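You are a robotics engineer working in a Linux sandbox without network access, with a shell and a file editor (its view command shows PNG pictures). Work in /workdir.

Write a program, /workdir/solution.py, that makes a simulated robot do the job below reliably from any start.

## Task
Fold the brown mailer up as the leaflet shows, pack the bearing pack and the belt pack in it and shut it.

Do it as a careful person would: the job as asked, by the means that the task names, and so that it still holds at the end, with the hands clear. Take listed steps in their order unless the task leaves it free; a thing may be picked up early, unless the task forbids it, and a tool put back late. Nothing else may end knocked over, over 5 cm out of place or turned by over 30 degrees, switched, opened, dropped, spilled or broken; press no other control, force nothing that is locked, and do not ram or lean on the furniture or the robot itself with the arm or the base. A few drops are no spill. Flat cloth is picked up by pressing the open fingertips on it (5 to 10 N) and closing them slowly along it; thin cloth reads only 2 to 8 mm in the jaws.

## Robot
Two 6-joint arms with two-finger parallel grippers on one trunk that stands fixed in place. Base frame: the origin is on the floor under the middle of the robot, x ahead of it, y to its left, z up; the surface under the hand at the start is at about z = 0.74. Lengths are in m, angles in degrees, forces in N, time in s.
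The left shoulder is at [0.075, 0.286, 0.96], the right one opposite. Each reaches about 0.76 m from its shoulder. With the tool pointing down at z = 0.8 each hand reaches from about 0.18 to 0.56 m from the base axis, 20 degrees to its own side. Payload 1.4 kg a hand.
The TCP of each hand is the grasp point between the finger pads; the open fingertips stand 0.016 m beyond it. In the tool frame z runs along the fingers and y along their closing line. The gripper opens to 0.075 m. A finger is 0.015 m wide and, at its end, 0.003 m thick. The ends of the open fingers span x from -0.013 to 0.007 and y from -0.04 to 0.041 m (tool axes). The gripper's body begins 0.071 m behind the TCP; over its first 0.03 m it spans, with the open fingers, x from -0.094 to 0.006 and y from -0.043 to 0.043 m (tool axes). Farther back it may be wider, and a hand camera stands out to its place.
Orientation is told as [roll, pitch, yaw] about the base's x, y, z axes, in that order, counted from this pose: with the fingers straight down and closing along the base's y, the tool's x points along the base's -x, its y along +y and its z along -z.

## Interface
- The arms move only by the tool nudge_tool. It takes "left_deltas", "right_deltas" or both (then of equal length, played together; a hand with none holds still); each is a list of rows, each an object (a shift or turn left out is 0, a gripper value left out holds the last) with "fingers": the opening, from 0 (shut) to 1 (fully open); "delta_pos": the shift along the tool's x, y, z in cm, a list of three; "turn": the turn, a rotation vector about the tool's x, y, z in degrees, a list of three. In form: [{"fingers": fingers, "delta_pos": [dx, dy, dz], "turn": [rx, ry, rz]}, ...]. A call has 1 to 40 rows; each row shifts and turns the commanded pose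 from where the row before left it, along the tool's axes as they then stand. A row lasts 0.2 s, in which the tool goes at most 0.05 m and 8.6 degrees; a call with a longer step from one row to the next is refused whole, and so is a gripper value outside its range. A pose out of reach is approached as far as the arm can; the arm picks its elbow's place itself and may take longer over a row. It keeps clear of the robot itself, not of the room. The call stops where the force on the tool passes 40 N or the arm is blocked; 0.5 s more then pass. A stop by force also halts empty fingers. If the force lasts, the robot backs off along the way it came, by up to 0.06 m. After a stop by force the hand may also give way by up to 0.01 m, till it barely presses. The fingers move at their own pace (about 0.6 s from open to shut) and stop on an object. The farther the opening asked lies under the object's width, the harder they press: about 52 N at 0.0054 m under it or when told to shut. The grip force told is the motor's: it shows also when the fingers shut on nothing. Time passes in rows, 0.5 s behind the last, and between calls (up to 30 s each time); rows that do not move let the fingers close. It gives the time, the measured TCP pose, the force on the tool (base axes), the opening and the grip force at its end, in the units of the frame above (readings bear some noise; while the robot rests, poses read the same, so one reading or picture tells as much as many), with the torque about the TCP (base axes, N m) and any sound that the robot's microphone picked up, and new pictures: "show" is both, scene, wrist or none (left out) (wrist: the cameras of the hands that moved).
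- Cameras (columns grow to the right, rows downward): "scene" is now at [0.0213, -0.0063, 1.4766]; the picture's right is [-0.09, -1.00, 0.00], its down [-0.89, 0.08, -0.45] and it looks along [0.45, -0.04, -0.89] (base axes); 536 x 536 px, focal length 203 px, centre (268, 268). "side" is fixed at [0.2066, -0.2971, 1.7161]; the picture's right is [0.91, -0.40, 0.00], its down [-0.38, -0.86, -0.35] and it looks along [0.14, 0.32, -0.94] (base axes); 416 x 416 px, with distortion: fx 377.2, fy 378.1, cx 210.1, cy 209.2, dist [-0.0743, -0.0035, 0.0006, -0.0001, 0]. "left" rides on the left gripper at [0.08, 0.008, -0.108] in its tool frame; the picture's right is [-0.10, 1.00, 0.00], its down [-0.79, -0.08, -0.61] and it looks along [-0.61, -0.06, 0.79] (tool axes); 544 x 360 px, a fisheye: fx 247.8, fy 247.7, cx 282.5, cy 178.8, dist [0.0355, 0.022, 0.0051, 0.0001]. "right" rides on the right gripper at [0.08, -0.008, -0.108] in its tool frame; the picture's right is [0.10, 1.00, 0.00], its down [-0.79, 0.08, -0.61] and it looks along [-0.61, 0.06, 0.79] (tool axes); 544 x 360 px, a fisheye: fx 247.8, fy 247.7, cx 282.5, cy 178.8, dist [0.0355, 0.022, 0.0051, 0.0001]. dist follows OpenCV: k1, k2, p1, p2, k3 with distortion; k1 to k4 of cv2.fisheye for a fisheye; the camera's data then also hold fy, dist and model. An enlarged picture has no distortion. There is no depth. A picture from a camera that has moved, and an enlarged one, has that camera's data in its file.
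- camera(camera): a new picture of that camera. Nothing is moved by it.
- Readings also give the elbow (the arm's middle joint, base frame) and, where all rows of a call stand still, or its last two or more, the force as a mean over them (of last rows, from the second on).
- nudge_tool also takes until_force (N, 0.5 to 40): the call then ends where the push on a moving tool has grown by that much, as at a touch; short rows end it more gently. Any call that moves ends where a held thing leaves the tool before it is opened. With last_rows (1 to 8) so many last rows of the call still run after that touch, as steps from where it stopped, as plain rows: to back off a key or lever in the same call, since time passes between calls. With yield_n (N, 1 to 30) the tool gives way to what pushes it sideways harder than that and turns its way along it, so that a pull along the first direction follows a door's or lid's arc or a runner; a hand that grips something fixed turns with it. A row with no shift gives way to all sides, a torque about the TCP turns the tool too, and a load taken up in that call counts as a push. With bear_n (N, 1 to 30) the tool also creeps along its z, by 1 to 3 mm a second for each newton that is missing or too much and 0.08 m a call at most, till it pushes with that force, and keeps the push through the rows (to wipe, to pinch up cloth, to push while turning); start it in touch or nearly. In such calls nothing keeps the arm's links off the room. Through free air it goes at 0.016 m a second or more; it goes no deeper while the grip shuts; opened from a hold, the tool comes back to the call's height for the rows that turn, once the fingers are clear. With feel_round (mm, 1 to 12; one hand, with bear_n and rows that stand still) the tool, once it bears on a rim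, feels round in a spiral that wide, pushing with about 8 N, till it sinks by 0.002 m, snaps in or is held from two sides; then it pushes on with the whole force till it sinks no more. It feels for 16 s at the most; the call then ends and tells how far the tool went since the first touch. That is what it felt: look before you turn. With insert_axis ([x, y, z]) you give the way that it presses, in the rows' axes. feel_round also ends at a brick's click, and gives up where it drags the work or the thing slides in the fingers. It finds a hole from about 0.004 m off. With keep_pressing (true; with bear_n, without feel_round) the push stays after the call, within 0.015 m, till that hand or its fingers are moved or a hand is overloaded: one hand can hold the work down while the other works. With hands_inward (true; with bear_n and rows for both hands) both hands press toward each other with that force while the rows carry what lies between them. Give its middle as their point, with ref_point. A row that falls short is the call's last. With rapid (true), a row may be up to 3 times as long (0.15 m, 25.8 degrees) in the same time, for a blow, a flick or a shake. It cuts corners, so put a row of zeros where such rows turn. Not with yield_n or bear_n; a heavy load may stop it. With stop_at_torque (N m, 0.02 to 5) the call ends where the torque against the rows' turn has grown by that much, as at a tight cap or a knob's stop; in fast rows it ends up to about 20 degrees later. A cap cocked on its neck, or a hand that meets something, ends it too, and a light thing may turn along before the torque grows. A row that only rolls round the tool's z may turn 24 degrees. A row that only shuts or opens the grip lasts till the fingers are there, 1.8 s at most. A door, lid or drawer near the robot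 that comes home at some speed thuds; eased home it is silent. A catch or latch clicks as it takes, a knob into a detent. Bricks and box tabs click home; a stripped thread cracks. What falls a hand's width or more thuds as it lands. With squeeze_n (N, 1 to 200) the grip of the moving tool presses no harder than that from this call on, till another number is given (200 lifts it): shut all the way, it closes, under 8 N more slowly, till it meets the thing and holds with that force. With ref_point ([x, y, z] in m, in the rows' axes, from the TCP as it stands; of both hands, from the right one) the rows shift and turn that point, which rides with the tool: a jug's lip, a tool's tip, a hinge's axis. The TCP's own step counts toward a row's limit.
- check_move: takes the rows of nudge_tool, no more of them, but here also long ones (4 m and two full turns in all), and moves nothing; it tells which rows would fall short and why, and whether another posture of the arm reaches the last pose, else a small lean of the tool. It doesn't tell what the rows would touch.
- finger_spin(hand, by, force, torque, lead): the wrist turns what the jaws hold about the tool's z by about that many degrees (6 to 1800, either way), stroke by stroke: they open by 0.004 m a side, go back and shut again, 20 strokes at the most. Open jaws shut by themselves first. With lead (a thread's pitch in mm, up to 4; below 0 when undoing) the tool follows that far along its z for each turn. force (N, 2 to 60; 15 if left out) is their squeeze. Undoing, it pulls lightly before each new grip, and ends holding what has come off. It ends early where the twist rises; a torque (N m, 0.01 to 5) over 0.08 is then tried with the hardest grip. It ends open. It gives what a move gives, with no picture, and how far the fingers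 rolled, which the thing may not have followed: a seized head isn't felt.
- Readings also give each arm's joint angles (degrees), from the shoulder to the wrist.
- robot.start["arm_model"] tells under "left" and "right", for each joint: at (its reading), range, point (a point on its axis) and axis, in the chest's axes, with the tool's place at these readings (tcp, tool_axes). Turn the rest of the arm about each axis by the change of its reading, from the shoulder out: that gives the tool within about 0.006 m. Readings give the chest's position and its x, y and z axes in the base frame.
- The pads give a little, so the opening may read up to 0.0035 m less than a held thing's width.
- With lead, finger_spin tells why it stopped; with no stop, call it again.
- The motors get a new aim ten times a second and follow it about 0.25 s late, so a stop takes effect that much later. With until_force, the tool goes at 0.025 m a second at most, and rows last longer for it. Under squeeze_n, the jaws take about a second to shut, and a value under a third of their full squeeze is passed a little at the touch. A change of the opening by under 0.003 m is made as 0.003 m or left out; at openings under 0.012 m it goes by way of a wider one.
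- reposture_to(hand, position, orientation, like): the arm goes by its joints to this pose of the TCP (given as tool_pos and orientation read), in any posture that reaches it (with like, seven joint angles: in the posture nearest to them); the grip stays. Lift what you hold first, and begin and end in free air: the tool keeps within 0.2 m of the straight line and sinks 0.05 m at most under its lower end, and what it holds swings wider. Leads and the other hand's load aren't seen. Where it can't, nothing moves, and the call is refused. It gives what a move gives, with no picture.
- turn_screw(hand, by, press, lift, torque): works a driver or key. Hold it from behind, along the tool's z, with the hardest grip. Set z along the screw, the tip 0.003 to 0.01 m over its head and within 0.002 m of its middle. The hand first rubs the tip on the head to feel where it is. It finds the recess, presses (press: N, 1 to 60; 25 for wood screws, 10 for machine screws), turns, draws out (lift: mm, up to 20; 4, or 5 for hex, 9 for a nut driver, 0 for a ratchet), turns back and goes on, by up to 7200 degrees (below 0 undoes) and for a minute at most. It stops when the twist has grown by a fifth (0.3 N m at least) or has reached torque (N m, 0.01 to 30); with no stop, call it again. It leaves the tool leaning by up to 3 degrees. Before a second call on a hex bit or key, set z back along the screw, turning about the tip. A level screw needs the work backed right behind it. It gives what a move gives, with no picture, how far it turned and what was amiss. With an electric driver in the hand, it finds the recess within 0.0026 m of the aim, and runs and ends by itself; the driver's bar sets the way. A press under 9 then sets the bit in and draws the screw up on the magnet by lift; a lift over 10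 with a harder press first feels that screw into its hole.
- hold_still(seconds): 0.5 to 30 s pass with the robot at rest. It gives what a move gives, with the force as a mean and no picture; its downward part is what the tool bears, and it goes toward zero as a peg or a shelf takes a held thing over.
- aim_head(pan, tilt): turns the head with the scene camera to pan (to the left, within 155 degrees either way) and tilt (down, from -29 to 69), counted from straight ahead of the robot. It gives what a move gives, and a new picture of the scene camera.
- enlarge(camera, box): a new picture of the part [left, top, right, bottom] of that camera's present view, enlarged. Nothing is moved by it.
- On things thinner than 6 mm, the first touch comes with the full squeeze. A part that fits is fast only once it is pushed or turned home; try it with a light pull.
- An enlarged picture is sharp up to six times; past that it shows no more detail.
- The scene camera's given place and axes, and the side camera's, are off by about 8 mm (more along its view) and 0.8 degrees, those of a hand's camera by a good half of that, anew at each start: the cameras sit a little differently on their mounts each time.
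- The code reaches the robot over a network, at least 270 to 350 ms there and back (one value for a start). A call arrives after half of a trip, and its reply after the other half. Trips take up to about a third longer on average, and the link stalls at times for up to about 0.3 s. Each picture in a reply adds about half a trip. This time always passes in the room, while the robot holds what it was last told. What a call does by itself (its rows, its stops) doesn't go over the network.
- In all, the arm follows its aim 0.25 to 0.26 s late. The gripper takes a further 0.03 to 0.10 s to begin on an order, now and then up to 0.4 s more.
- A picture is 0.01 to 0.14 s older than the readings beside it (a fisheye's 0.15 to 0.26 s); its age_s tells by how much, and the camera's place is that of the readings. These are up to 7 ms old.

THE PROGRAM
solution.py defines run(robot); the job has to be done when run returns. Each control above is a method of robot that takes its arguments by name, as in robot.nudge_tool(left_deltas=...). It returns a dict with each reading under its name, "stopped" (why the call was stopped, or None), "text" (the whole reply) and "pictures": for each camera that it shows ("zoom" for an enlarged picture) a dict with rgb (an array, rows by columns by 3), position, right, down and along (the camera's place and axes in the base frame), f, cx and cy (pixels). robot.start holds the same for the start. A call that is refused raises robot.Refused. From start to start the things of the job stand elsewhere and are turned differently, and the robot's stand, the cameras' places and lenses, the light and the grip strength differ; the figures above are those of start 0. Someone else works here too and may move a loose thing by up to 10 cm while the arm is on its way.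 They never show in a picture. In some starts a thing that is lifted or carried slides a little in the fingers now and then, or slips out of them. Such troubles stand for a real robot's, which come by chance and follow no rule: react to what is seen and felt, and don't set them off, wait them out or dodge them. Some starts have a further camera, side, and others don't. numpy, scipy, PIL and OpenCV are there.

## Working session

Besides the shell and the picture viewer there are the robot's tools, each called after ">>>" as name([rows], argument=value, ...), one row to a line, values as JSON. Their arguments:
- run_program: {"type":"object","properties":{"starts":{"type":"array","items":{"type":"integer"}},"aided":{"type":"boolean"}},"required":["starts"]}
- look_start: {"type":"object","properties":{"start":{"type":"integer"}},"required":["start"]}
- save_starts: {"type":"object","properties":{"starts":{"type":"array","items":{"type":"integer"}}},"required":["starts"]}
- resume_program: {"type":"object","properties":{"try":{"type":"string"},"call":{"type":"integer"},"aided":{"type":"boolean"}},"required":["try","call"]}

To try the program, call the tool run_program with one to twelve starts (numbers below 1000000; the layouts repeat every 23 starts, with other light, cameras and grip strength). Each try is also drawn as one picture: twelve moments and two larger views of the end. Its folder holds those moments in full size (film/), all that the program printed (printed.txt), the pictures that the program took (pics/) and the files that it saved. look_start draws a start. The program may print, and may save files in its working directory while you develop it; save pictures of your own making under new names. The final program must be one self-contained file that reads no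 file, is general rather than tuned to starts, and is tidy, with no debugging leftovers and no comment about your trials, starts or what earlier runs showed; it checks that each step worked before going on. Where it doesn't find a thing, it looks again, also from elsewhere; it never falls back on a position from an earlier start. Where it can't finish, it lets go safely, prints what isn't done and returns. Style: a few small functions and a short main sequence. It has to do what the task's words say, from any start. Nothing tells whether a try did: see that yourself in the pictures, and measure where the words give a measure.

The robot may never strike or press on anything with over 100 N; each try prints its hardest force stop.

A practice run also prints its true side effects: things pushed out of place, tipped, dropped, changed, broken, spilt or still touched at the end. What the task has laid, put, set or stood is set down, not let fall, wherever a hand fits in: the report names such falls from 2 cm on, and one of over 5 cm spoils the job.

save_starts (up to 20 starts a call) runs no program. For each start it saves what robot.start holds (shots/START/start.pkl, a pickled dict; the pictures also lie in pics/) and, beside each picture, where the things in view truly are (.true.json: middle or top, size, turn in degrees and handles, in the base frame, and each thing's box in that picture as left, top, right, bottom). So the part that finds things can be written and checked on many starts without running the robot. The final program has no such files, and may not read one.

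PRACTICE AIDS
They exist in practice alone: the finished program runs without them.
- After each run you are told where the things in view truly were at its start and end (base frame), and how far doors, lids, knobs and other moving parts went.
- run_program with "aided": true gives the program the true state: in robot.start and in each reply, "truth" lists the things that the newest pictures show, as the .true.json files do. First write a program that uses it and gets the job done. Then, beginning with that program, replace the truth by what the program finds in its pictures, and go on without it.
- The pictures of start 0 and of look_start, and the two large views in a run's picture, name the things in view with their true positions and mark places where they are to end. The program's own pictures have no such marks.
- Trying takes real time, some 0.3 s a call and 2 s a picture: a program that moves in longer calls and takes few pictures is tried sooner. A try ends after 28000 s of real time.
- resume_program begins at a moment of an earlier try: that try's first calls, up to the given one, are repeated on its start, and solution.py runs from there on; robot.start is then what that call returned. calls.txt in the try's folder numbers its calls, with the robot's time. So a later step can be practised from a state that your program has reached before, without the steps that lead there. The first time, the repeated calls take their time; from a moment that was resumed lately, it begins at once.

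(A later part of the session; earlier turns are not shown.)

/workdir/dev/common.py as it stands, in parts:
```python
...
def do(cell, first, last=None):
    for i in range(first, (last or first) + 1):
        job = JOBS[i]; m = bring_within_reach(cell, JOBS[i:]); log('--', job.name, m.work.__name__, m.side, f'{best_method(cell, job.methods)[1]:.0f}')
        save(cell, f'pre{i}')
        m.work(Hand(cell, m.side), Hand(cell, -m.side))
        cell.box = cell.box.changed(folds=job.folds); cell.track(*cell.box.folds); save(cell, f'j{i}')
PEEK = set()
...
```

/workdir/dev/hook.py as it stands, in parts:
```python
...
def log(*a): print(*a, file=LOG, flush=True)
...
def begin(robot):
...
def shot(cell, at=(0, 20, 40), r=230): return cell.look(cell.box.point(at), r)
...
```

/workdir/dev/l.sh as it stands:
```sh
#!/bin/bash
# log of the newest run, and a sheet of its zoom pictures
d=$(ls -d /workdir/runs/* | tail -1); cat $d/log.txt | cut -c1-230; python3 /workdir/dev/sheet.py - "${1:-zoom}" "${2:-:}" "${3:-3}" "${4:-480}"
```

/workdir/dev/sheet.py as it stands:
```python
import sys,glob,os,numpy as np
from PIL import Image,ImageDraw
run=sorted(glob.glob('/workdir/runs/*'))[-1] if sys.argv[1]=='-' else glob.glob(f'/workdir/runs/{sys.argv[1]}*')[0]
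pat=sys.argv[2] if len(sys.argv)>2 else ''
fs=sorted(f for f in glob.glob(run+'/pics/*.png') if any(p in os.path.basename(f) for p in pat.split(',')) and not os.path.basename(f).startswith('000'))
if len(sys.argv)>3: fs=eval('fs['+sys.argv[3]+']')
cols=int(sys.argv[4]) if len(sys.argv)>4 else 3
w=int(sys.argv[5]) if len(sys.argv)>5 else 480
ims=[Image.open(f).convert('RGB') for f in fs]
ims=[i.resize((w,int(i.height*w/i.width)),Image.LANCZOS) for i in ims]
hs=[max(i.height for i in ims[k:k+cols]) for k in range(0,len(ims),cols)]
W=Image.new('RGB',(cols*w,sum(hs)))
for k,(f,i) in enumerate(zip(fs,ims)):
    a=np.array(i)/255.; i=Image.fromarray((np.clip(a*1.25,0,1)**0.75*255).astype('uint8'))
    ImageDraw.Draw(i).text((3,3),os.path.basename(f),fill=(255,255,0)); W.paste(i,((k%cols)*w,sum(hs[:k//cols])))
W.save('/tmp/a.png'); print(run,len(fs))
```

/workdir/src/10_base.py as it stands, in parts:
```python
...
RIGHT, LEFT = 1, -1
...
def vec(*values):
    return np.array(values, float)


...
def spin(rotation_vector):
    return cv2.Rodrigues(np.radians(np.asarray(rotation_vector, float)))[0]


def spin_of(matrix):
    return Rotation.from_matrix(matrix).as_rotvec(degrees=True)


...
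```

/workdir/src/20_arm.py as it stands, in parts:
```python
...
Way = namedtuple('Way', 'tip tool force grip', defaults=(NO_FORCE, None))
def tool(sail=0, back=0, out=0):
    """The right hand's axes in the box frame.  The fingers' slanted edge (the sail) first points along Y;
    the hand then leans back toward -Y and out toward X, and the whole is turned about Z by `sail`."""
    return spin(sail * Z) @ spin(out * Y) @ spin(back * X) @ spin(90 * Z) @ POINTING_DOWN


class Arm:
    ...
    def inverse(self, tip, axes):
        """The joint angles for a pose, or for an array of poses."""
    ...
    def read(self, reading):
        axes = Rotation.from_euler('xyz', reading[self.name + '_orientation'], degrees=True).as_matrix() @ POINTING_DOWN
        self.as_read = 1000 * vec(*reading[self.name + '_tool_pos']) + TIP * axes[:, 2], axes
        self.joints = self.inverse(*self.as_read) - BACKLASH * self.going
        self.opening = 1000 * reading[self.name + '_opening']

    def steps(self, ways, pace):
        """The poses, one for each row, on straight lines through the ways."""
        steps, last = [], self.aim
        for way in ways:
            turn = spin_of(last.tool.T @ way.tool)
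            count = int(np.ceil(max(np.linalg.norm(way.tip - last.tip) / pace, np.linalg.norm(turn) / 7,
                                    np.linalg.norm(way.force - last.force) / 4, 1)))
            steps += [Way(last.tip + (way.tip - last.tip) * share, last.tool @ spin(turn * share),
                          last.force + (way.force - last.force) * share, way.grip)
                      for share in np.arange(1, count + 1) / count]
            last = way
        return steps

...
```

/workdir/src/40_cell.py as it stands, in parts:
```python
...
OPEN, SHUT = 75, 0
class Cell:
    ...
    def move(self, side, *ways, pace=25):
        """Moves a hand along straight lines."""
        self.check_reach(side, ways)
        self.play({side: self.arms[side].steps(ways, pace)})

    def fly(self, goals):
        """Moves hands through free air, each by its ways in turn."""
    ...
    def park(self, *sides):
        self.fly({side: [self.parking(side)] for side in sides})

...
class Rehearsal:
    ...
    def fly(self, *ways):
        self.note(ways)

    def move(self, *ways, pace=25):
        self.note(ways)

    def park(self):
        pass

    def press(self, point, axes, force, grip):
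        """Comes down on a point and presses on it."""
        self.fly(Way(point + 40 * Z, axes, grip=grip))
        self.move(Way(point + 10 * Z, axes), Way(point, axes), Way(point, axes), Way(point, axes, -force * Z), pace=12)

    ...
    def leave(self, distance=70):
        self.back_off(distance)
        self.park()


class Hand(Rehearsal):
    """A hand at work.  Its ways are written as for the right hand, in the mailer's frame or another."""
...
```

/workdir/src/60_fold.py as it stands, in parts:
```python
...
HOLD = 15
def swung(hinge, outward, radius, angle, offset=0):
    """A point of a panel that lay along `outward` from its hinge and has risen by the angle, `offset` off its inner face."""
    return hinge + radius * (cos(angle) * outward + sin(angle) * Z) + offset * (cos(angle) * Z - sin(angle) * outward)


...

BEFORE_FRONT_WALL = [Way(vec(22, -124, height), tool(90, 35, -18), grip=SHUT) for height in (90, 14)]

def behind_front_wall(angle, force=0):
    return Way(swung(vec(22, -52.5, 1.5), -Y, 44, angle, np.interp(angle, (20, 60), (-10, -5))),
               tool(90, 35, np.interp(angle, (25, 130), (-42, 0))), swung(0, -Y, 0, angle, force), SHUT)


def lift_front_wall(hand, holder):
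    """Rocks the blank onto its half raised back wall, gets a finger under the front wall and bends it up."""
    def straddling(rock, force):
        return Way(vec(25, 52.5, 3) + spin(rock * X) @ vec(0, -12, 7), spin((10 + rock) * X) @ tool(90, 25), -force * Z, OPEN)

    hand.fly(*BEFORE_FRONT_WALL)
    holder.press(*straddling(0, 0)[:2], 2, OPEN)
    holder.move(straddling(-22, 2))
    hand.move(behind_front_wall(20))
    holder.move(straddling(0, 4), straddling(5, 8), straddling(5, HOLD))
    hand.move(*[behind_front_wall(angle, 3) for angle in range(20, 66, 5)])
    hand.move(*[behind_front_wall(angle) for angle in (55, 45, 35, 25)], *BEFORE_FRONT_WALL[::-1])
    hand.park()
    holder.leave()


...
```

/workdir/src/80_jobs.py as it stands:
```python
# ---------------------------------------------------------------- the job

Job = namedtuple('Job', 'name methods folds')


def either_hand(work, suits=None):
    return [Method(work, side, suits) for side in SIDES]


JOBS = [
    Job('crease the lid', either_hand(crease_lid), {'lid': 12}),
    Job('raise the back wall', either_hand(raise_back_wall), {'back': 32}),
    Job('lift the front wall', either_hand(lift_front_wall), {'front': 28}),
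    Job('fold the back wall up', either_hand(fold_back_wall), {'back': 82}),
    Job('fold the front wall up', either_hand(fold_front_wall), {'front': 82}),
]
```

```bash
cd /workdir; cat > dev/x.py <<'EOF'
def run(robot):
    cell = begin(robot)
    hand = Hand(cell, RIGHT)
    at = lambda z: Way(vec(60, -130, z), tool(90, 35, -42), grip=SHUT)
    hand.fly(at(70))
    hand.move(at(35)); shot(cell, (110, -160, 60), 130)
    for z in (28, 22, 16, 10, 5): 
        hand.move(at(z))
        if cell.reading['right_force'][2] > 15: break
    shot(cell, (110, -160, 60), 130); log(cell.reading['text'])
EOF
python3 dev/mk.py dev/x.py 040 pre2
```

```text
resume 040_start0 call 96
DRY: Traceback (most recent call last):
  File "/workdir/dev/mk.py", line 27, in <module>
    try: g['run'](types.SimpleNamespace(start={},Refused=Exception))
         ~~~~~~~~^^^^^^^^^^^^^^^^^^^^^^^^^^^^^^^^^^^^^^^^^^^^^^^^^^^
  File "solution.py", line 1259, in run
    if cell.reading['right_force'][2] > 15: break
       ~~~~~~~~~~~~^^^^^^^^^^^^^^^
KeyError: 'right_force'

dry run: worst margin [np.float64(10.129169569177188), ('right', array([  60., -130.,   28.]))]
```

>>> resume_program(try="040_start0", call=96)

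```text
start 0: the program ran to its end; ended at 241 s after 9 calls; force stops 0; side effects: none; picture: runs/041_start0/film.png
truly, at the start (base frame, m): brown mailer middle [0.391, -0.078, 0.741], turned -73.0 degrees; bearing pack middle [0.341, 0.198, 0.748], turned -30.0 degrees; brown mailer inside top [0.395, -0.077, 0.743], turned -73.0 degrees; belt pack middle [0.318, -0.303, 0.748], turned -83.0 degrees; brown mailer right front ear middle [0.347, -0.205, 0.741], turned to -0.0 degrees (shut 90.0, open 0.0); brown mailer left front ear middle [0.283, 0.001, 0.741], turned to -0.0 degrees (shut 90.0, open 0.0); brown mailer left inner wall middle [0.337, 0.095, 0.741], turned to 0.0 degrees (shut 90.0, open 0.0); brown mailer left wall top middle [0.347, 0.065, 0.741], turned to 0.0 degrees (shut 90.0, open 0.0); brown mailer right outer wall middle [0.426, -0.19, 0.741], turned to -0.0 degrees (shut 90.0, open 0.0); brown mailer right wall top middle [0.436, -0.221, 0.741], turned to 0.0 degrees (shut 90.0, open 0.0); brown mailer left outer wall middle [0.356, 0.034, 0.741], turned to -0.0 degrees (shut 90.0, open 0.0); brown mailer front wall middle [0.314, -0.102, 0.741], turned to 0.0 degrees (shut 90.0, open 0.0); brown mailer right inner wall middle [0.445, -0.252, 0.741], turned to 0.0 degrees (shut 90.0, open 0.0); brown mailer left back ear middle [0.436, 0.049, 0.741], turned to 0.0 degrees (shut 90.0, open 0.0); brown mailer right back ear middle [0.5, -0.157, 0.741], turned to 0.0 degrees (shut 90.0, open 0.0); brown mailer back wall middle [0.469, -0.054, 0.741], turned to -0.0 degrees (shut 90.0, open 0.0)
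truly, at the end (base frame, m): brown mailer middle [0.417, 0.025, 0.741], turned -70.0 degrees; bearing pack middle [0.301, 0.347, 0.748], turned 11.0 degrees; brown mailer inside top [0.421, 0.027, 0.743], turned -70.0 degrees; belt pack middle [0.671, -0.308, 0.748], turned -1.0 degrees; brown mailer right front ear middle [0.38, -0.104, 0.742], turned to 0.2 degrees (shut 90.0, open 0.0); brown mailer front wall middle [0.341, -0.003, 0.742], turned to 0.3 degrees (shut 90.0, open 0.0); brown mailer right outer wall middle [0.458, -0.085, 0.742], turned to 0.1 degrees (shut 90.0, open 0.0); brown mailer right wall top middle [0.469, -0.115, 0.742], turned to -0.1 degrees (shut 90.0, open 0.0); brown mailer right inner wall middle [0.48, -0.145, 0.742], turned to 0.1 degrees (shut 90.0, open 0.0); brown mailer left front ear middle [0.304, 0.098, 0.742], turned to 0.1 degrees (shut 90.0, open 0.0); brown mailer right back ear middle [0.529, -0.048, 0.75], turned to 0.3 degrees (shut 90.0, open 0.0); brown mailer back wall middle [0.492, 0.053, 0.75], turned to 17.2 degrees (shut 90.0, open 0.0); brown mailer left outer wall middle [0.376, 0.135, 0.742], turned to 0.1 degrees (shut 90.0, open 0.0); brown mailer left wall top middle [0.365, 0.166, 0.742], turned to -0.1 degrees (shut 90.0, open 0.0); brown mailer left inner wall middle [0.354, 0.195, 0.742], turned to 0.2 degrees (shut 90.0, open 0.0); brown mailer left back ear middle [0.453, 0.154, 0.75], turned to 0.2 degrees (shut 90.0, open 0.0)
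truly, parts that move: brown mailer right front ear turns from 90 (shut) to 0 (open) degrees: -0 at the start, -0 to 0.2 on the way, 0.2 at the end; brown mailer left front ear turns from 90 (shut) to 0 (open) degrees: -0 at the start, -0 to 0.1 on the way, 0.1 at the end; brown mailer left inner wall turns from 90 (shut) to 0 (open) degrees: 0 at the start, 0 to 0.2 on the way, 0.2 at the end; brown mailer left wall top turns from 90 (shut) to 0 (open) degrees: 0 at the start, -0.1 to 0 on the way, -0.1 at the end; brown mailer right outer wall turns from 90 (shut) to 0 (open) degrees: -0 at the start, -0 to 0.3 on the way, 0.1 at the end; brown mailer right wall top turns from 90 (shut) to 0 (open) degrees: 0 at the start, -0.1 to 0 on the way, -0.1 at the end; brown mailer left outer wall turns from 90 (shut) to 0 (open) degrees: -0 at the start, -0 to 0.2 on the way, 0.1 at the end; brown mailer front wall turns from 90 (shut) to 0 (open) degrees: 0 at the start, 0 to 0.3 on the way, 0.3 at the end
```

```bash
cd /workdir; dev/l.sh zoom : 2 600 | cut -c1-150
```

```text
97 232s r aim [  60. -130.   70.] err [ 1.3 -0.4  0.8] F [1. 2. 3.] o 0.0
98 233s r aim [  60. -130.   35.] err [ 1.5 -1.6 -0.7] F [0. 1. 4.] o 0.0
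100 235s r aim [  60. -130.   28.] err [ 1.1 -1.1  1.4] F [1. 1. 4.] o 0.0
101 236s r aim [  60. -130.   22.] err [ 1.4 -2.5 -0. ] F [0. 1. 5.] o 0.0
102 238s r aim [  60. -130.   16.] err [-0.7 -2.1  0.4] F [ 2. -2.  6.] o 0.0
103 239s r aim [  60. -130.   10.] err [-0.3 -2.5  0.6] F [ 0. -2.  7.] o 0.0
104 240s r aim [  60. -130.    5.] err [ 0.3 -1.6 -0. ] F [ 0. -2.  5.] o 0.0
t: 240.3
left_tool_pos: [0.2221, 0.3033, 0.9459]
left_orientation: [1.1, 2.0, -2.5]
left_force: [3.0, -0.6, 2.1]
left_ft_torque: [-0.07, -0.03, 0.0]
left_opening: 0.0
left_grasp_force: 39.7
left_joint angles: [0.5, -12.2, 0.0, 123.6, 70.6, 91.2, -2.0]
left_elbow: [0.0239, 0.2999, 1.2181]
right_tool_pos: [0.3094, -0.0882, 0.754]
right_orientation: [-47.4, -28.0, 135.2]
right_force: [-1.4, -0.6, 5.3]
right_ft_torque: [-0.12, 0.12, -0.14]
right_opening: 0.0
right_grasp_force: 39.4
right_joint angles: [33.7, 35.4, 0.0, 162.9, -66.1, 62.8, -76.8]
right_elbow: [0.2039, -0.204, 1.1749]
right joints allow a turn about the tool's z of: [210.0, -30.0]
chest position: [0.0, 0.0001, 0.96]
chest axes: [[1.0, 0.0, 0.0], [0.0, 1.0, 0.0], [0.0, 0.0, 1.0]]
head pan, tilt: [-5.4, 63.2]
/workdir/runs/041_start0 3
```

View /tmp/a.png

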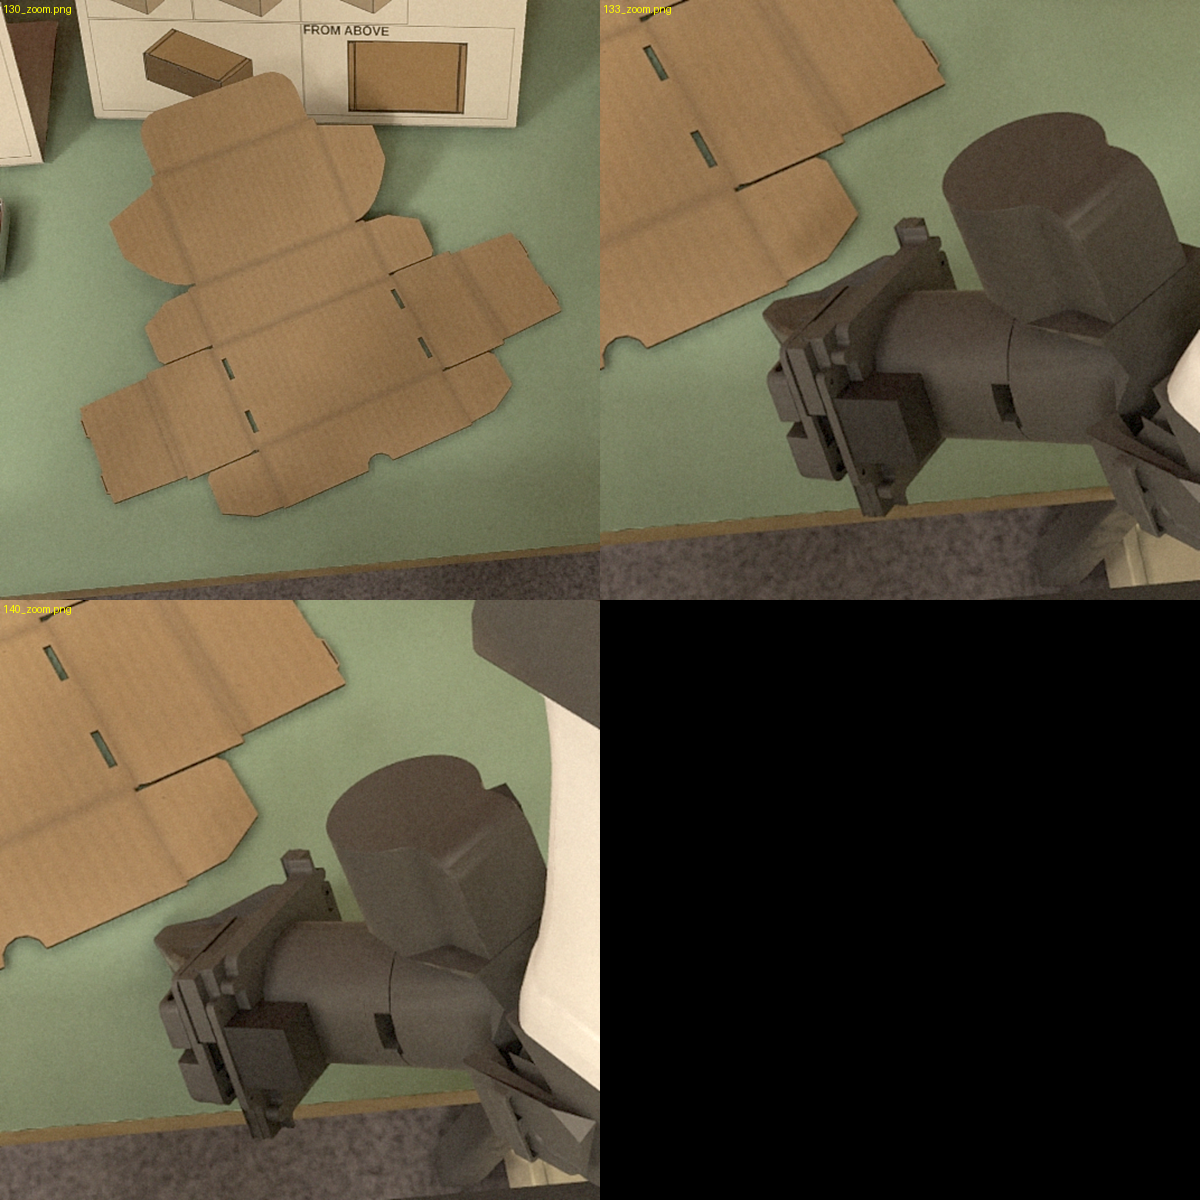

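```bash
cd /workdir; python3 - <<'EOF'
p='/workdir/src/20_arm.py'; s=open(p).read()
s=s.replace('''            turn = spin_of(last.tool.T @ way.tool)
            count = int(np.ceil(max(np.linalg.norm(way.tip - last.tip) / pace, np.linalg.norm(turn) / 7,
''','''            turn, swing = spin_of(last.tool.T @ way.tool), abs(self.inverse(*way[:2]) - self.inverse(*last[:2]))[:5].max()
            count = int(np.ceil(max(max(np.linalg.norm(way.tip - last.tip), 4.5 * swing) / pace, np.linalg.norm(turn) / 7,
''')
open(p,'w').write(s)
p='/workdir/src/60_fold.py'; s=open(p).read()
s=s.replace("    hand.move(behind_front_wall(20))\n","    hand.move(behind_front_wall(24), pace=15)\n").replace("for angle in range(20, 66, 5)","for angle in range(24, 70, 5)")
open(p,'w').write(s)
EOF
cat > dev/x.py <<'EOF'
def run(robot):
    cell = begin(robot); PEEK.update(['lift_front_wall', 'fold_back_wall', 'fold_front_wall'])
    do(cell, 2, 4)
EOF
python3 dev/mk.py dev/x.py 040 pre2; cat /tmp/log.txt
```

```text
resume 040_start0 call 96
dry run: worst margin [np.float64(9.319237884027515), ('right', array([210.,  -0.,  59.]))]
-- lift the front wall lift_front_wall 1 15
-- fold the back wall up fold_back_wall -1 7
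-- fold the front wall up fold_front_wall 1 14
```

>>> resume_program(try="040_start0", call=96, aided=true)

```text
start 0: the program crashed; ended at 318 s after 33 calls; force stops 0; side effects: none; picture: runs/042_start0/film.png
truly, at the start (base frame, m): brown mailer middle [0.391, -0.078, 0.741], turned -73.0 degrees; bearing pack middle [0.341, 0.198, 0.748], turned -30.0 degrees; brown mailer inside top [0.395, -0.077, 0.743], turned -73.0 degrees; belt pack middle [0.318, -0.303, 0.748], turned -83.0 degrees; brown mailer right front ear middle [0.347, -0.205, 0.741], turned to -0.0 degrees (shut 90.0, open 0.0); brown mailer left front ear middle [0.283, 0.001, 0.741], turned to -0.0 degrees (shut 90.0, open 0.0); brown mailer left inner wall middle [0.337, 0.095, 0.741], turned to 0.0 degrees (shut 90.0, open 0.0); brown mailer left wall top middle [0.347, 0.065, 0.741], turned to 0.0 degrees (shut 90.0, open 0.0); brown mailer right outer wall middle [0.426, -0.19, 0.741], turned to -0.0 degrees (shut 90.0, open 0.0); brown mailer right wall top middle [0.436, -0.221, 0.741], turned to 0.0 degrees (shut 90.0, open 0.0); brown mailer left outer wall middle [0.356, 0.034, 0.741], turned to -0.0 degrees (shut 90.0, open 0.0); brown mailer front wall middle [0.314, -0.102, 0.741], turned to 0.0 degrees (shut 90.0, open 0.0); brown mailer right inner wall middle [0.445, -0.252, 0.741], turned to 0.0 degrees (shut 90.0, open 0.0); brown mailer left back ear middle [0.436, 0.049, 0.741], turned to 0.0 degrees (shut 90.0, open 0.0); brown mailer right back ear middle [0.5, -0.157, 0.741], turned to 0.0 degrees (shut 90.0, open 0.0); brown mailer back wall middle [0.469, -0.054, 0.741], turned to -0.0 degrees (shut 90.0, open 0.0)
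truly, at the end (base frame, m): brown mailer middle [0.419, 0.025, 0.741], turned -69.0 degrees; bearing pack middle [0.301, 0.347, 0.748], turned 11.0 degrees; brown mailer inside top [0.423, 0.026, 0.743], turned -69.0 degrees; belt pack middle [0.671, -0.308, 0.748], turned -1.0 degrees; brown mailer left inner wall middle [0.355, 0.195, 0.742], turned to 0.2 degrees (shut 90.0, open 0.0); brown mailer left wall top middle [0.366, 0.165, 0.742], turned to -0.1 degrees (shut 90.0, open 0.0); brown mailer left front ear middle [0.311, 0.1, 0.758], turned to 0.1 degrees (shut 90.0, open 0.0); brown mailer left lid wing middle [0.452, 0.142, 0.848], turned to 0.3 degrees (shut 90.0, open 0.0); silicone sock middle [0.323, 0.498, 0.75], turned -90.0 degrees; brown mailer left outer wall middle [0.378, 0.135, 0.742], turned to 0.0 degrees (shut 90.0, open 0.0); brown mailer left back ear middle [0.439, 0.148, 0.768], turned to -1.2 degrees (shut 90.0, open 0.0); brown mailer right front ear middle [0.387, -0.102, 0.758], turned to 0.6 degrees (shut 90.0, open 0.0); brown mailer tuck flap middle [0.489, 0.052, 0.924], turned to 0.9 degrees (shut 90.0, open 0.0); brown mailer right inner wall middle [0.483, -0.145, 0.742], turned to 0.6 degrees (shut 90.0, open 0.0); brown mailer right wall top middle [0.472, -0.115, 0.742], turned to -0.6 degrees (shut 90.0, open 0.0); brown mailer lid middle [0.487, 0.051, 0.848], turned to 16.1 degrees (shut 90.0, open 0.0)
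truly, parts that move: brown mailer right front ear turns from 90 (shut) to 0 (open) degrees: -0 at the start, -0 to 0.6 on the way, 0.6 at the end; brown mailer left front ear turns from 90 (shut) to 0 (open) degrees: -0 at the start, -0 to 0.1 on the way, 0.1 at the end; brown mailer left inner wall turns from 90 (shut) to 0 (open) degrees: 0 at the start, 0 to 0.2 on the way, 0.2 at the end; brown mailer left wall top turns from 90 (shut) to 0 (open) degrees: 0 at the start, -0.1 to 0 on the way, -0.1 at the end; brown mailer right outer wall turns from 90 (shut) to 0 (open) degrees: -0 at the start, -0 to 0.2 on the way, 0.2 at the end; brown mailer right wall top turns from 90 (shut) to 0 (open) degrees: 0 at the start, -0.7 to 0 on the way, -0.6 at the end; brown mailer left outer wall turns from 90 (shut) to 0 (open) degrees: -0 at the start, -0 to 0.9 on the way, 0 at the end; brown mailer front wall turns from 90 (shut) to 0 (open) degrees: 0 at the start, 0 to 72.7 on the way, 36.2 at the end
Traceback (most recent call last):
  File "solution.py", line 1253, in run
    do(cell, 2, 4)
    ~~^^^^^^^^^^^^
  File "solution.py", line 1241, in do
    m.work(Hand(cell, m.side), Hand(cell, -m.side))
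    ~~~~~~^^^^^^^^^^^^^^^^^^^^^^^^^^^^^^^^^^^^^^^^^
  File "solution.py", line 1042, in fold_front_wall
    holder.press(vec(10, 22, 5), tool(90, 45, -8), HOLD, SHUT)
    ~~~~~~~~~~~~^^^^^^^^^^^^^^^^^^^^^^^^^^^^^^^^^^^^^^^^^^^^^^
  File "solution.py", line 654, in press
    self.move(Way(point + 10 * Z, axes), Way(point, axes), Way(point, axes), Way(point, axes, -force * Z), pace=12)
    ~~~~~~~~~^^^^^^^^^^^^^^^^^^^^^^^^^^^^^^^^^^^^^^^^^^^^^^^^^^^^^^^^^^^^^^^^^^^^^^^^^^^^^^^^^^^^^^^^^^^^^^^^^^^^^^
  File "solution.py", line 1246, in hmove
    _hmove(self, *ways, **kw)
    ~~~~~~^^^^^^^^^^^^^^^^^^^
  File "solution.py", line 680, in move
    self.cell.move(self.side, *self.placed(ways), pace=pace)
    ~~~~~~~~~~~~~~^^^^^^^^^^^^^^^^^^^^^^^^^^^^^^^^^^^^^^^^^^
  File "solution.py", line 563, in move
    self.play({side: self.arms[side].steps(ways, pace)})
    ~~~~~~~~~^^^^^^^^^^^^^^^^^^^^^^^^^^^^^^^^^^^^^^^^^^^
  File "solution.py", line 1190, in play
    _play(self, steps, **kw)
    ~~~~~^^^^^^^^^^^^^^^^^^^
  File "solution.py", line 554, in play
    raise Failed(f'a move was cut short: {reply["stopped"] or "out of reach"}')
<run_path>.Failed: a move was cut short: stopped in row 10 (left hand): the arm was blocked (hand on something outside); the commanded pose is now the measured one
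```

```bash
cd /workdir; dev/l.sh zoom 1: 5 310 | cut -c1-130
```

```text
-- lift the front wall lift_front_wall 1 15
== checkpoint pre2 call 96 t 0
97 232s r aim [  22. -124.   14.] err [ 1.7 -2.6 -0.4] F [0. 1. 2.] o 0.0
98 235s l aim [-25.  41.  50.] err [ 3.5 -4.   1.4] F [-5. -5.  1.] o 74.8
99 238s l aim [-25.  41.  10.] err [ 1.6 -4.4  2.3] F [-1. -0.  8.] o 74.8
100 240s l aim [-25.  44.  14.] err [ 1.9 -3.  -0.2] F [-5. -7.  5.] o 74.8
  [101] TRUE [0.42, 0.026, 0.754] 21.0 tilt 14 back=14 lid=14
102 244s r aim [ 22. -97.  11.] err [2.3 1.  0.2] F [1. 3. 4.] o 0.0
  [103] TRUE [0.42, 0.026, 0.754] 21.0 tilt 14 back=14 lid=14
104 248s l aim [-25.  40.   9.] err [-3.9 -9.1 -0.7] F [-0.  2. 24.] o 74.4
  [105] TRUE [0.419, 0.025, 0.741] 21.0 tilt 0 front=18 back=14 lid=14
106 252s r aim [ 22. -73.  41.] err [5.1 6.1 2.9] F [  1. -10.   1.] o 0.0
  [107] TRUE [0.419, 0.025, 0.741] 21.0 tilt 0 front=73 back=14 lid=14
108 259s r aim [  22. -124.   90.] err [ 2.5 -0.9  0.3] F [-2. -1. -4.] o 0.0
  [109] TRUE [0.419, 0.025, 0.741] 21.0 tilt 0 back=14 front=37 lid=14
110 264s r aim [ 234. -291.  190.] err [ 0.5 -1.2 -0.2] F [-1. -1. -4.] o 0.0
111 266s l aim [-55.  24.  70.] err [ 1.4 -1.2  1.6] F [ 6.  3. -2.] o 74.8
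112 270s l aim [-329.  -86.  190.] err [-0.5 -1.8  2.2] F [3. 3. 2.] o 74.8
  [113] TRUE [0.419, 0.026, 0.742] 21.0 tilt 0 front=36
  seen [420.5  20.4 740.3] 20.4 lid=9 back=16 front=35
== checkpoint j2 call 113 t 270
-- fold the back wall up fold_back_wall -1 6
== checkpoint pre3 call 113 t 270
114 275s r aim [165.   0.  45.] err [ 4.5  2.8 -0.5] F [ -1. -12.   1.] o 49.6
115 278s r aim [165.   0.   5.] err [ 4.4 -0.2 -1.4] F [ 1.  2. 22.] o 49.6
116 282s l aim [-165.  218.   53.] err [ 0.8 -1.  -3.5] F [-1. -6.  2.] o 0.0
117 288s l aim [-55. -33.  44.] err [ 9.4  6.8 10.3] F [-1.  2.  6.] o 0.0
  [118] TRUE [0.419, 0.026, 0.742] 21.0 tilt 0 lid=29 backER=-2 front=36 backEL=-2 back=136
119 294s l aim [-165.  124.  159.] err [-1.2 -0.2 -5.3] F [ 2.  7. -2.] o 0.0
  [120] TRUE [0.419, 0.026, 0.742] 21.0 tilt 0 lid=16 back=72 front=36
121 298s l aim [-330.  -86.  190.] err [-2.3 -0.9  1.5] F [2. 4. 2.] o 0.0
122 300s r aim [210.  -0.  59.] err [ 1.9 -1.6 -3.4] F [-1. -1. -3.] o 49.6
123 305s r aim [ 232. -295.  190.] err [1.1 2.6 0.6] F [1. 5. 3.] o 49.6
  [124] TRUE [0.419, 0.026, 0.742] 21.0 tilt 0 front=36
  seen [420.2  20.3 740.3] 20.3 lid=17 back=72 front=35
== checkpoint j3 call 124 t 305
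-- fold the front wall up fold_front_wall 1 15
== checkpoint pre4 call 124 t 305
125 309s l aim [-10.  22.  45.] err [-1.  -2.8 -2.3] F [-3. -3.  3.] o 0.0
  !! 126 stopped in row 10 (left hand): the arm was blocked (hand on something outside); the commanded pose is now the measured on
/workdir/runs/042_start0 9
```

View /tmp/a.png

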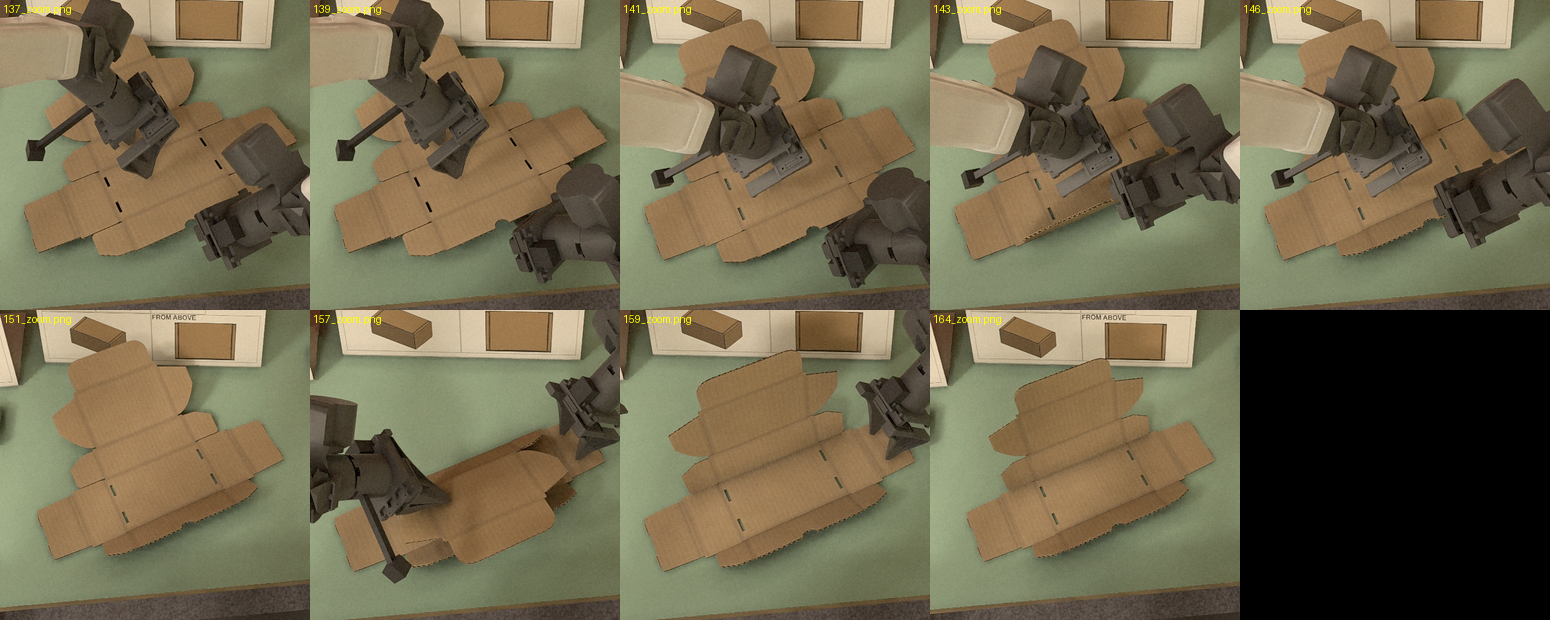

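```bash
cd /workdir; python3 - <<'EOF'
p='/workdir/src/60_fold.py'; s=open(p).read()
a=s.index("BEFORE_FRONT_WALL =")
s=s[:a]+'''BEFORE_FRONT_WALL = [Way(vec(20, -124, height), tool(90, 35, -22), grip=SHUT) for height in (90, 14)]


def behind_front_wall(angle, force=0):
    return Way(swung(vec(20, -52.5, 1.5), -Y, 44, angle, np.interp(angle, (20, 60), (-8, -4))),
               tool(90, 35, np.interp(angle, (25, 90), (-42, -34))), swung(0, -Y, 0, angle, force), SHUT)


def lift_front_wall(hand, holder):
    """Rocks the blank onto its half raised back wall, gets a finger under the front wall and bends it up."""
    def straddling(rock, force):
        return Way(vec(25, 52.5, 3) + spin(rock * X) @ vec(0, -12, 7), spin((10 + rock) * X) @ tool(90, 25), -force * Z, OPEN)

    hand.fly(*BEFORE_FRONT_WALL)
    holder.press(*straddling(0, 0)[:2], 2, OPEN)
    holder.move(straddling(-22, 2))
    hand.move(behind_front_wall(22), pace=15)
    holder.move(straddling(0, 4), straddling(5, 8), straddling(5, HOLD))
    hand.move(*[behind_front_wall(angle, 3) for angle in range(24, 70, 5)],
              *[behind_front_wall(angle) for angle in (55, 45, 35, 25)], *BEFORE_FRONT_WALL[::-1])
    hand.park()
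    holder.leave()


def fold_front_wall(hand, holder, start=25, over=160):
    holder.press(vec(-14, 30, 5), tool(90, 35), HOLD, SHUT)
    hand.fly(*BEFORE_FRONT_WALL)
    hand.move(behind_front_wall(start),
              *[behind_front_wall(angle, np.interp(angle, (start, start + 20, 150), (0, 3, 5))) for angle in np.linspace(start, over, 20)])
    hand.move(*[behind_front_wall(angle) for angle in np.linspace(over, 70, 7)])
    hand.leave()
    holder.leave()


def fold_back_wall(hand, holder, start=10, over=158):
    """Sweeps the lid forward from behind, the finger sliding down onto the back wall as that comes over."""
    def behind(angle, out=0, effort=0):
        reach, gap = np.interp(angle, (80, 122, 142), (172, 100, 44)), np.interp(angle, (30, 100), (16, 6))
        crease = swung(vec(55 + out, 52.5, 1.5), Y, min(reach, 58), angle)
        return Way(swung(crease, Y, max(reach - 58, 0), angle + 18 * (reach > 58), -gap),
                   tool(0, np.interp(angle, (10, 60, 120), (30, 15, 5)), 45), swung(0, Y, 0, angle, effort / reach), SHUT)

    holder.press(vec(165, 0, 5), tool(90, 38), HOLD, 60)
    hand.fly(behind(start, 110))
    hand.move(behind(start), *[behind(angle, 0, np.interp(angle, (20, 50, 135, 150), (0, 150, 200, 380))) for angle in np.linspace(start, over, 26)])
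    hand.move(*[behind(angle) for angle in np.linspace(over, 60, 12)], behind(60, 110))
    hand.park()
    holder.leave()


'''
open(p,'w').write(s)
p='/workdir/src/80_jobs.py'; s=open(p).read()
a=s.index("    Job('fold the back")
s=s[:a]+'''    Job('fold the front wall up', either_hand(fold_front_wall), {'front': 85}),
    Job('fold the back wall up', either_hand(fold_back_wall), {'back': 85}),
]


'''
s=s.replace("{'back': 32}","{'back': 22}").replace("{'front': 28}","{'front': 35}")
open(p,'w').write(s)
EOF
cat > dev/x.py <<'EOF'
def run(robot):
    cell = begin(robot); PEEK.update(['fold_back_wall', 'fold_front_wall'])
    do(cell, 3, 4)
EOF
python3 dev/mk.py dev/x.py 042 j2; cat /tmp/log.txt
```

```text
resume 042_start0 call 113
dry run: worst margin [np.float64(10.597545630233498), ('right', array([208.,  -0.,  60.]))]
-- fold the front wall up fold_front_wall 1 16
-- fold the back wall up fold_back_wall -1 7
```

>>> resume_program(try="042_start0", call=113, aided=true)

```text
start 0: the program ran to its end; ended at 345 s after 25 calls; force stops 0; side effects: none; picture: runs/043_start0/film.png
truly, at the start (base frame, m): brown mailer middle [0.391, -0.078, 0.741], turned -73.0 degrees; bearing pack middle [0.341, 0.198, 0.748], turned -30.0 degrees; brown mailer inside top [0.395, -0.077, 0.743], turned -73.0 degrees; belt pack middle [0.318, -0.303, 0.748], turned -83.0 degrees; brown mailer right front ear middle [0.347, -0.205, 0.741], turned to -0.0 degrees (shut 90.0, open 0.0); brown mailer left front ear middle [0.283, 0.001, 0.741], turned to -0.0 degrees (shut 90.0, open 0.0); brown mailer left inner wall middle [0.337, 0.095, 0.741], turned to 0.0 degrees (shut 90.0, open 0.0); brown mailer left wall top middle [0.347, 0.065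, 0.741], turned to 0.0 degrees (shut 90.0, open 0.0); brown mailer right outer wall middle [0.426, -0.19, 0.741], turned to -0.0 degrees (shut 90.0, open 0.0); brown mailer right wall top middle [0.436, -0.221, 0.741], turned to 0.0 degrees (shut 90.0, open 0.0); brown mailer left outer wall middle [0.356, 0.034, 0.741], turned to -0.0 degrees (shut 90.0, open 0.0); brown mailer front wall middle [0.314, -0.102, 0.741], turned to 0.0 degrees (shut 90.0, open 0.0); brown mailer right inner wall middle [0.445, -0.252, 0.741], turned to 0.0 degrees (shut 90.0, open 0.0); brown mailer left back ear middle [0.436, 0.049, 0.741], turned to 0.0 degrees (shut 90.0, open 0.0); brown mailer right back ear middle [0.5, -0.157, 0.741], turned to 0.0 degrees (shut 90.0, open 0.0); brown mailer back wall middle [0.469, -0.054, 0.741], turned to -0.0 degrees (shut 90.0, open 0.0)
truly, at the end (base frame, m): brown mailer middle [0.419, 0.026, 0.742], turned -69.0 degrees; bearing pack middle [0.301, 0.347, 0.748], turned 11.0 degrees; brown mailer inside top [0.423, 0.027, 0.743], turned -69.0 degrees; belt pack middle [0.671, -0.308, 0.748], turned -1.0 degrees; brown mailer left inner wall middle [0.354, 0.196, 0.742], turned to 0.2 degrees (shut 90.0, open 0.0); brown mailer left wall top middle [0.366, 0.166, 0.742], turned to -0.1 degrees (shut 90.0, open 0.0); brown mailer left front ear middle [0.317, 0.101, 0.766], turned to -23.2 degrees (shut 90.0, open 0.0); brown mailer left lid wing middle [0.439, 0.138, 0.85], turned to -0.0 degrees (shut 90.0, open 0.0); silicone sock middle [0.323, 0.498, 0.75], turned -90.0 degrees; brown mailer left outer wall middle [0.377, 0.136, 0.742], turned to 0.0 degrees (shut 90.0, open 0.0); brown mailer left back ear middle [0.436, 0.148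, 0.768], turned to -5.1 degrees (shut 90.0, open 0.0); brown mailer right front ear middle [0.393, -0.098, 0.766], turned to -23.2 degrees (shut 90.0, open 0.0); brown mailer tuck flap middle [0.467, 0.044, 0.925], turned to 0.7 degrees (shut 90.0, open 0.0); brown mailer right inner wall middle [0.483, -0.144, 0.742], turned to 0.6 degrees (shut 90.0, open 0.0); brown mailer lid middle [0.474, 0.046, 0.849], turned to 16.3 degrees (shut 90.0, open 0.0); brown mailer right wall top middle [0.472, -0.114, 0.742], turned to -0.6 degrees (shut 90.0, open 0.0)
truly, parts that move: brown mailer right front ear turns from 90 (shut) to 0 (open) degrees: -0 at the start, -30.9 to 0.2 on the way, -23.2 at the end; brown mailer left front ear turns from 90 (shut) to 0 (open) degrees: -0 at the start, -30.9 to 0.1 on the way, -23.2 at the end; brown mailer left inner wall turns from 90 (shut) to 0 (open) degrees: 0 at the start, 0 to 0.2 on the way, 0.2 at the end; brown mailer left wall top turns from 90 (shut) to 0 (open) degrees: 0 at the start, -0.1 to 0 on the way, -0.1 at the end; brown mailer right outer wall turns from 90 (shut) to 0 (open) degrees: -0 at the start, -0 to 0.1 on the way, 0 at the end; brown mailer right wall top turns from 90 (shut) to 0 (open) degrees: 0 at the start, -0.6 to 0 on the way, -0.6 at the end; brown mailer left outer wall turns from 90 (shut) to 0 (open) degrees: -0 at the start, -0 to 0.9 on the way, 0 at the end; brown mailer front wall turns from 90 (shut) to 0 (open) degrees: 0 at the start, 0 to 148.3 on the way, 75 at the end
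```

```bash
cd /workdir; dev/l.sh zoom 1: 4 380 | cut -c1-130
```

```text
-- fold the front wall up fold_front_wall 1 16
== checkpoint pre3 call 113 t 0
114 274s l aim [14. 30. 45.] err [-1.9 -1.4 -1.8] F [-5. -5.  1.] o 0.0
115 277s l aim [14. 30.  5.] err [-3.6 -4.  -3.5] F [ 0.  2. 24.] o 0.0
116 282s r aim [  20. -124.   14.] err [ 4.8 -6.1 -2.1] F [ 0. -0.  3.] o 0.0
117 288s r aim [ 20. -13.  20.] err [  1.7 -13.8   3.5] F [  6. -17.  21.] o 0.0
  [118] TRUE [0.419, 0.025, 0.741] 21.0 tilt 0 front=148 back=15 frontER=-31 lid=14 frontEL=-31
119 292s r aim [ 20. -71.  41.] err [ 3.4  1.2 -1.2] F [ 0.  6. -5.] o 0.0
  [120] TRUE [0.419, 0.025, 0.741] 21.0 tilt 0 front=80 back=15 frontER=-23 lid=14 frontEL=-23
121 294s r aim [  60. -105.   88.] err [-0.3 -0.3  2.2] F [-2.  5. -2.] o 0.0
122 299s r aim [ 232. -295.  190.] err [ 1.  -3.5  0.2] F [-1.  1. -4.] o 0.0
123 302s l aim [-26.  30.  62.] err [-1.2 -1.4 -2. ] F [ 6.  4. -2.] o 0.0
124 305s l aim [-330.  -86.  190.] err [-0.6 -2.9  0.9] F [4. 2. 1.] o 0.0
  [125] TRUE [0.419, 0.026, 0.742] 21.0 tilt 0 frontEL=-23 frontER=-23 front=80
  [126] TRUE [0.419, 0.026, 0.742] 21.0 tilt 0 frontEL=-23 frontER=-23 front=80
  [127] TRUE [0.419, 0.026, 0.742] 21.0 tilt 0 frontEL=-23 frontER=-23 front=80
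  seen [420.4  20.3 740.3] 20.3 lid=9 back=17 front=66
== checkpoint j3 call 127 t 305
-- fold the back wall up fold_back_wall -1 7
== checkpoint pre4 call 127 t 305
128 313s r aim [165.   0.  45.] err [ 5.2 -1.2 -2.9] F [ -1. -10.   1.] o 60.0
129 316s r aim [165.   0.   5.] err [ 5.3 -1.6 -1. ] F [ 2. -3. 22.] o 60.0
130 320s l aim [-165.  218.   51.] err [ 0.3 -2.5 -3.3] F [-1. -6.  3.] o 0.0
131 327s l aim [-55.  14.  24.] err [  3.7 -26.1  17.7] F [-7.  2. 22.] o 0.0
  [132] TRUE [0.419, 0.026, 0.741] 21.0 tilt 0 lid=19 backEL=-12 frontEL=-23 backER=-12 back=143 front=77
133 334s l aim [-165.  117.  161.] err [-1.6 -0.4 -3.6] F [ 1.  8. -1.] o 0.0
  [134] TRUE [0.419, 0.026, 0.742] 21.0 tilt 0 backER=-5 frontER=-23 backEL=-5 front=75 back=79 lid=16
135 337s l aim [-330.  -86.  190.] err [ 4.6  0.7 -1.2] F [1. 5. 2.] o 0.0
136 340s r aim [208.   0.  60.] err [-0.5 -1.4 -1.1] F [ 0. -1. -3.] o 60.0
137 344s r aim [ 232. -295.  190.] err [-1.   3.3  0.9] F [1. 3. 2.] o 60.0
  [138] TRUE [0.419, 0.026, 0.742] 21.0 tilt 0 frontEL=-23 backEL=-5 frontER=-23 lid=16
  seen [420.1  20.5 740.3] 20.4 lid=19 back=79 front=66
== checkpoint j4 call 138 t 344
/workdir/runs/043_start0 7
```

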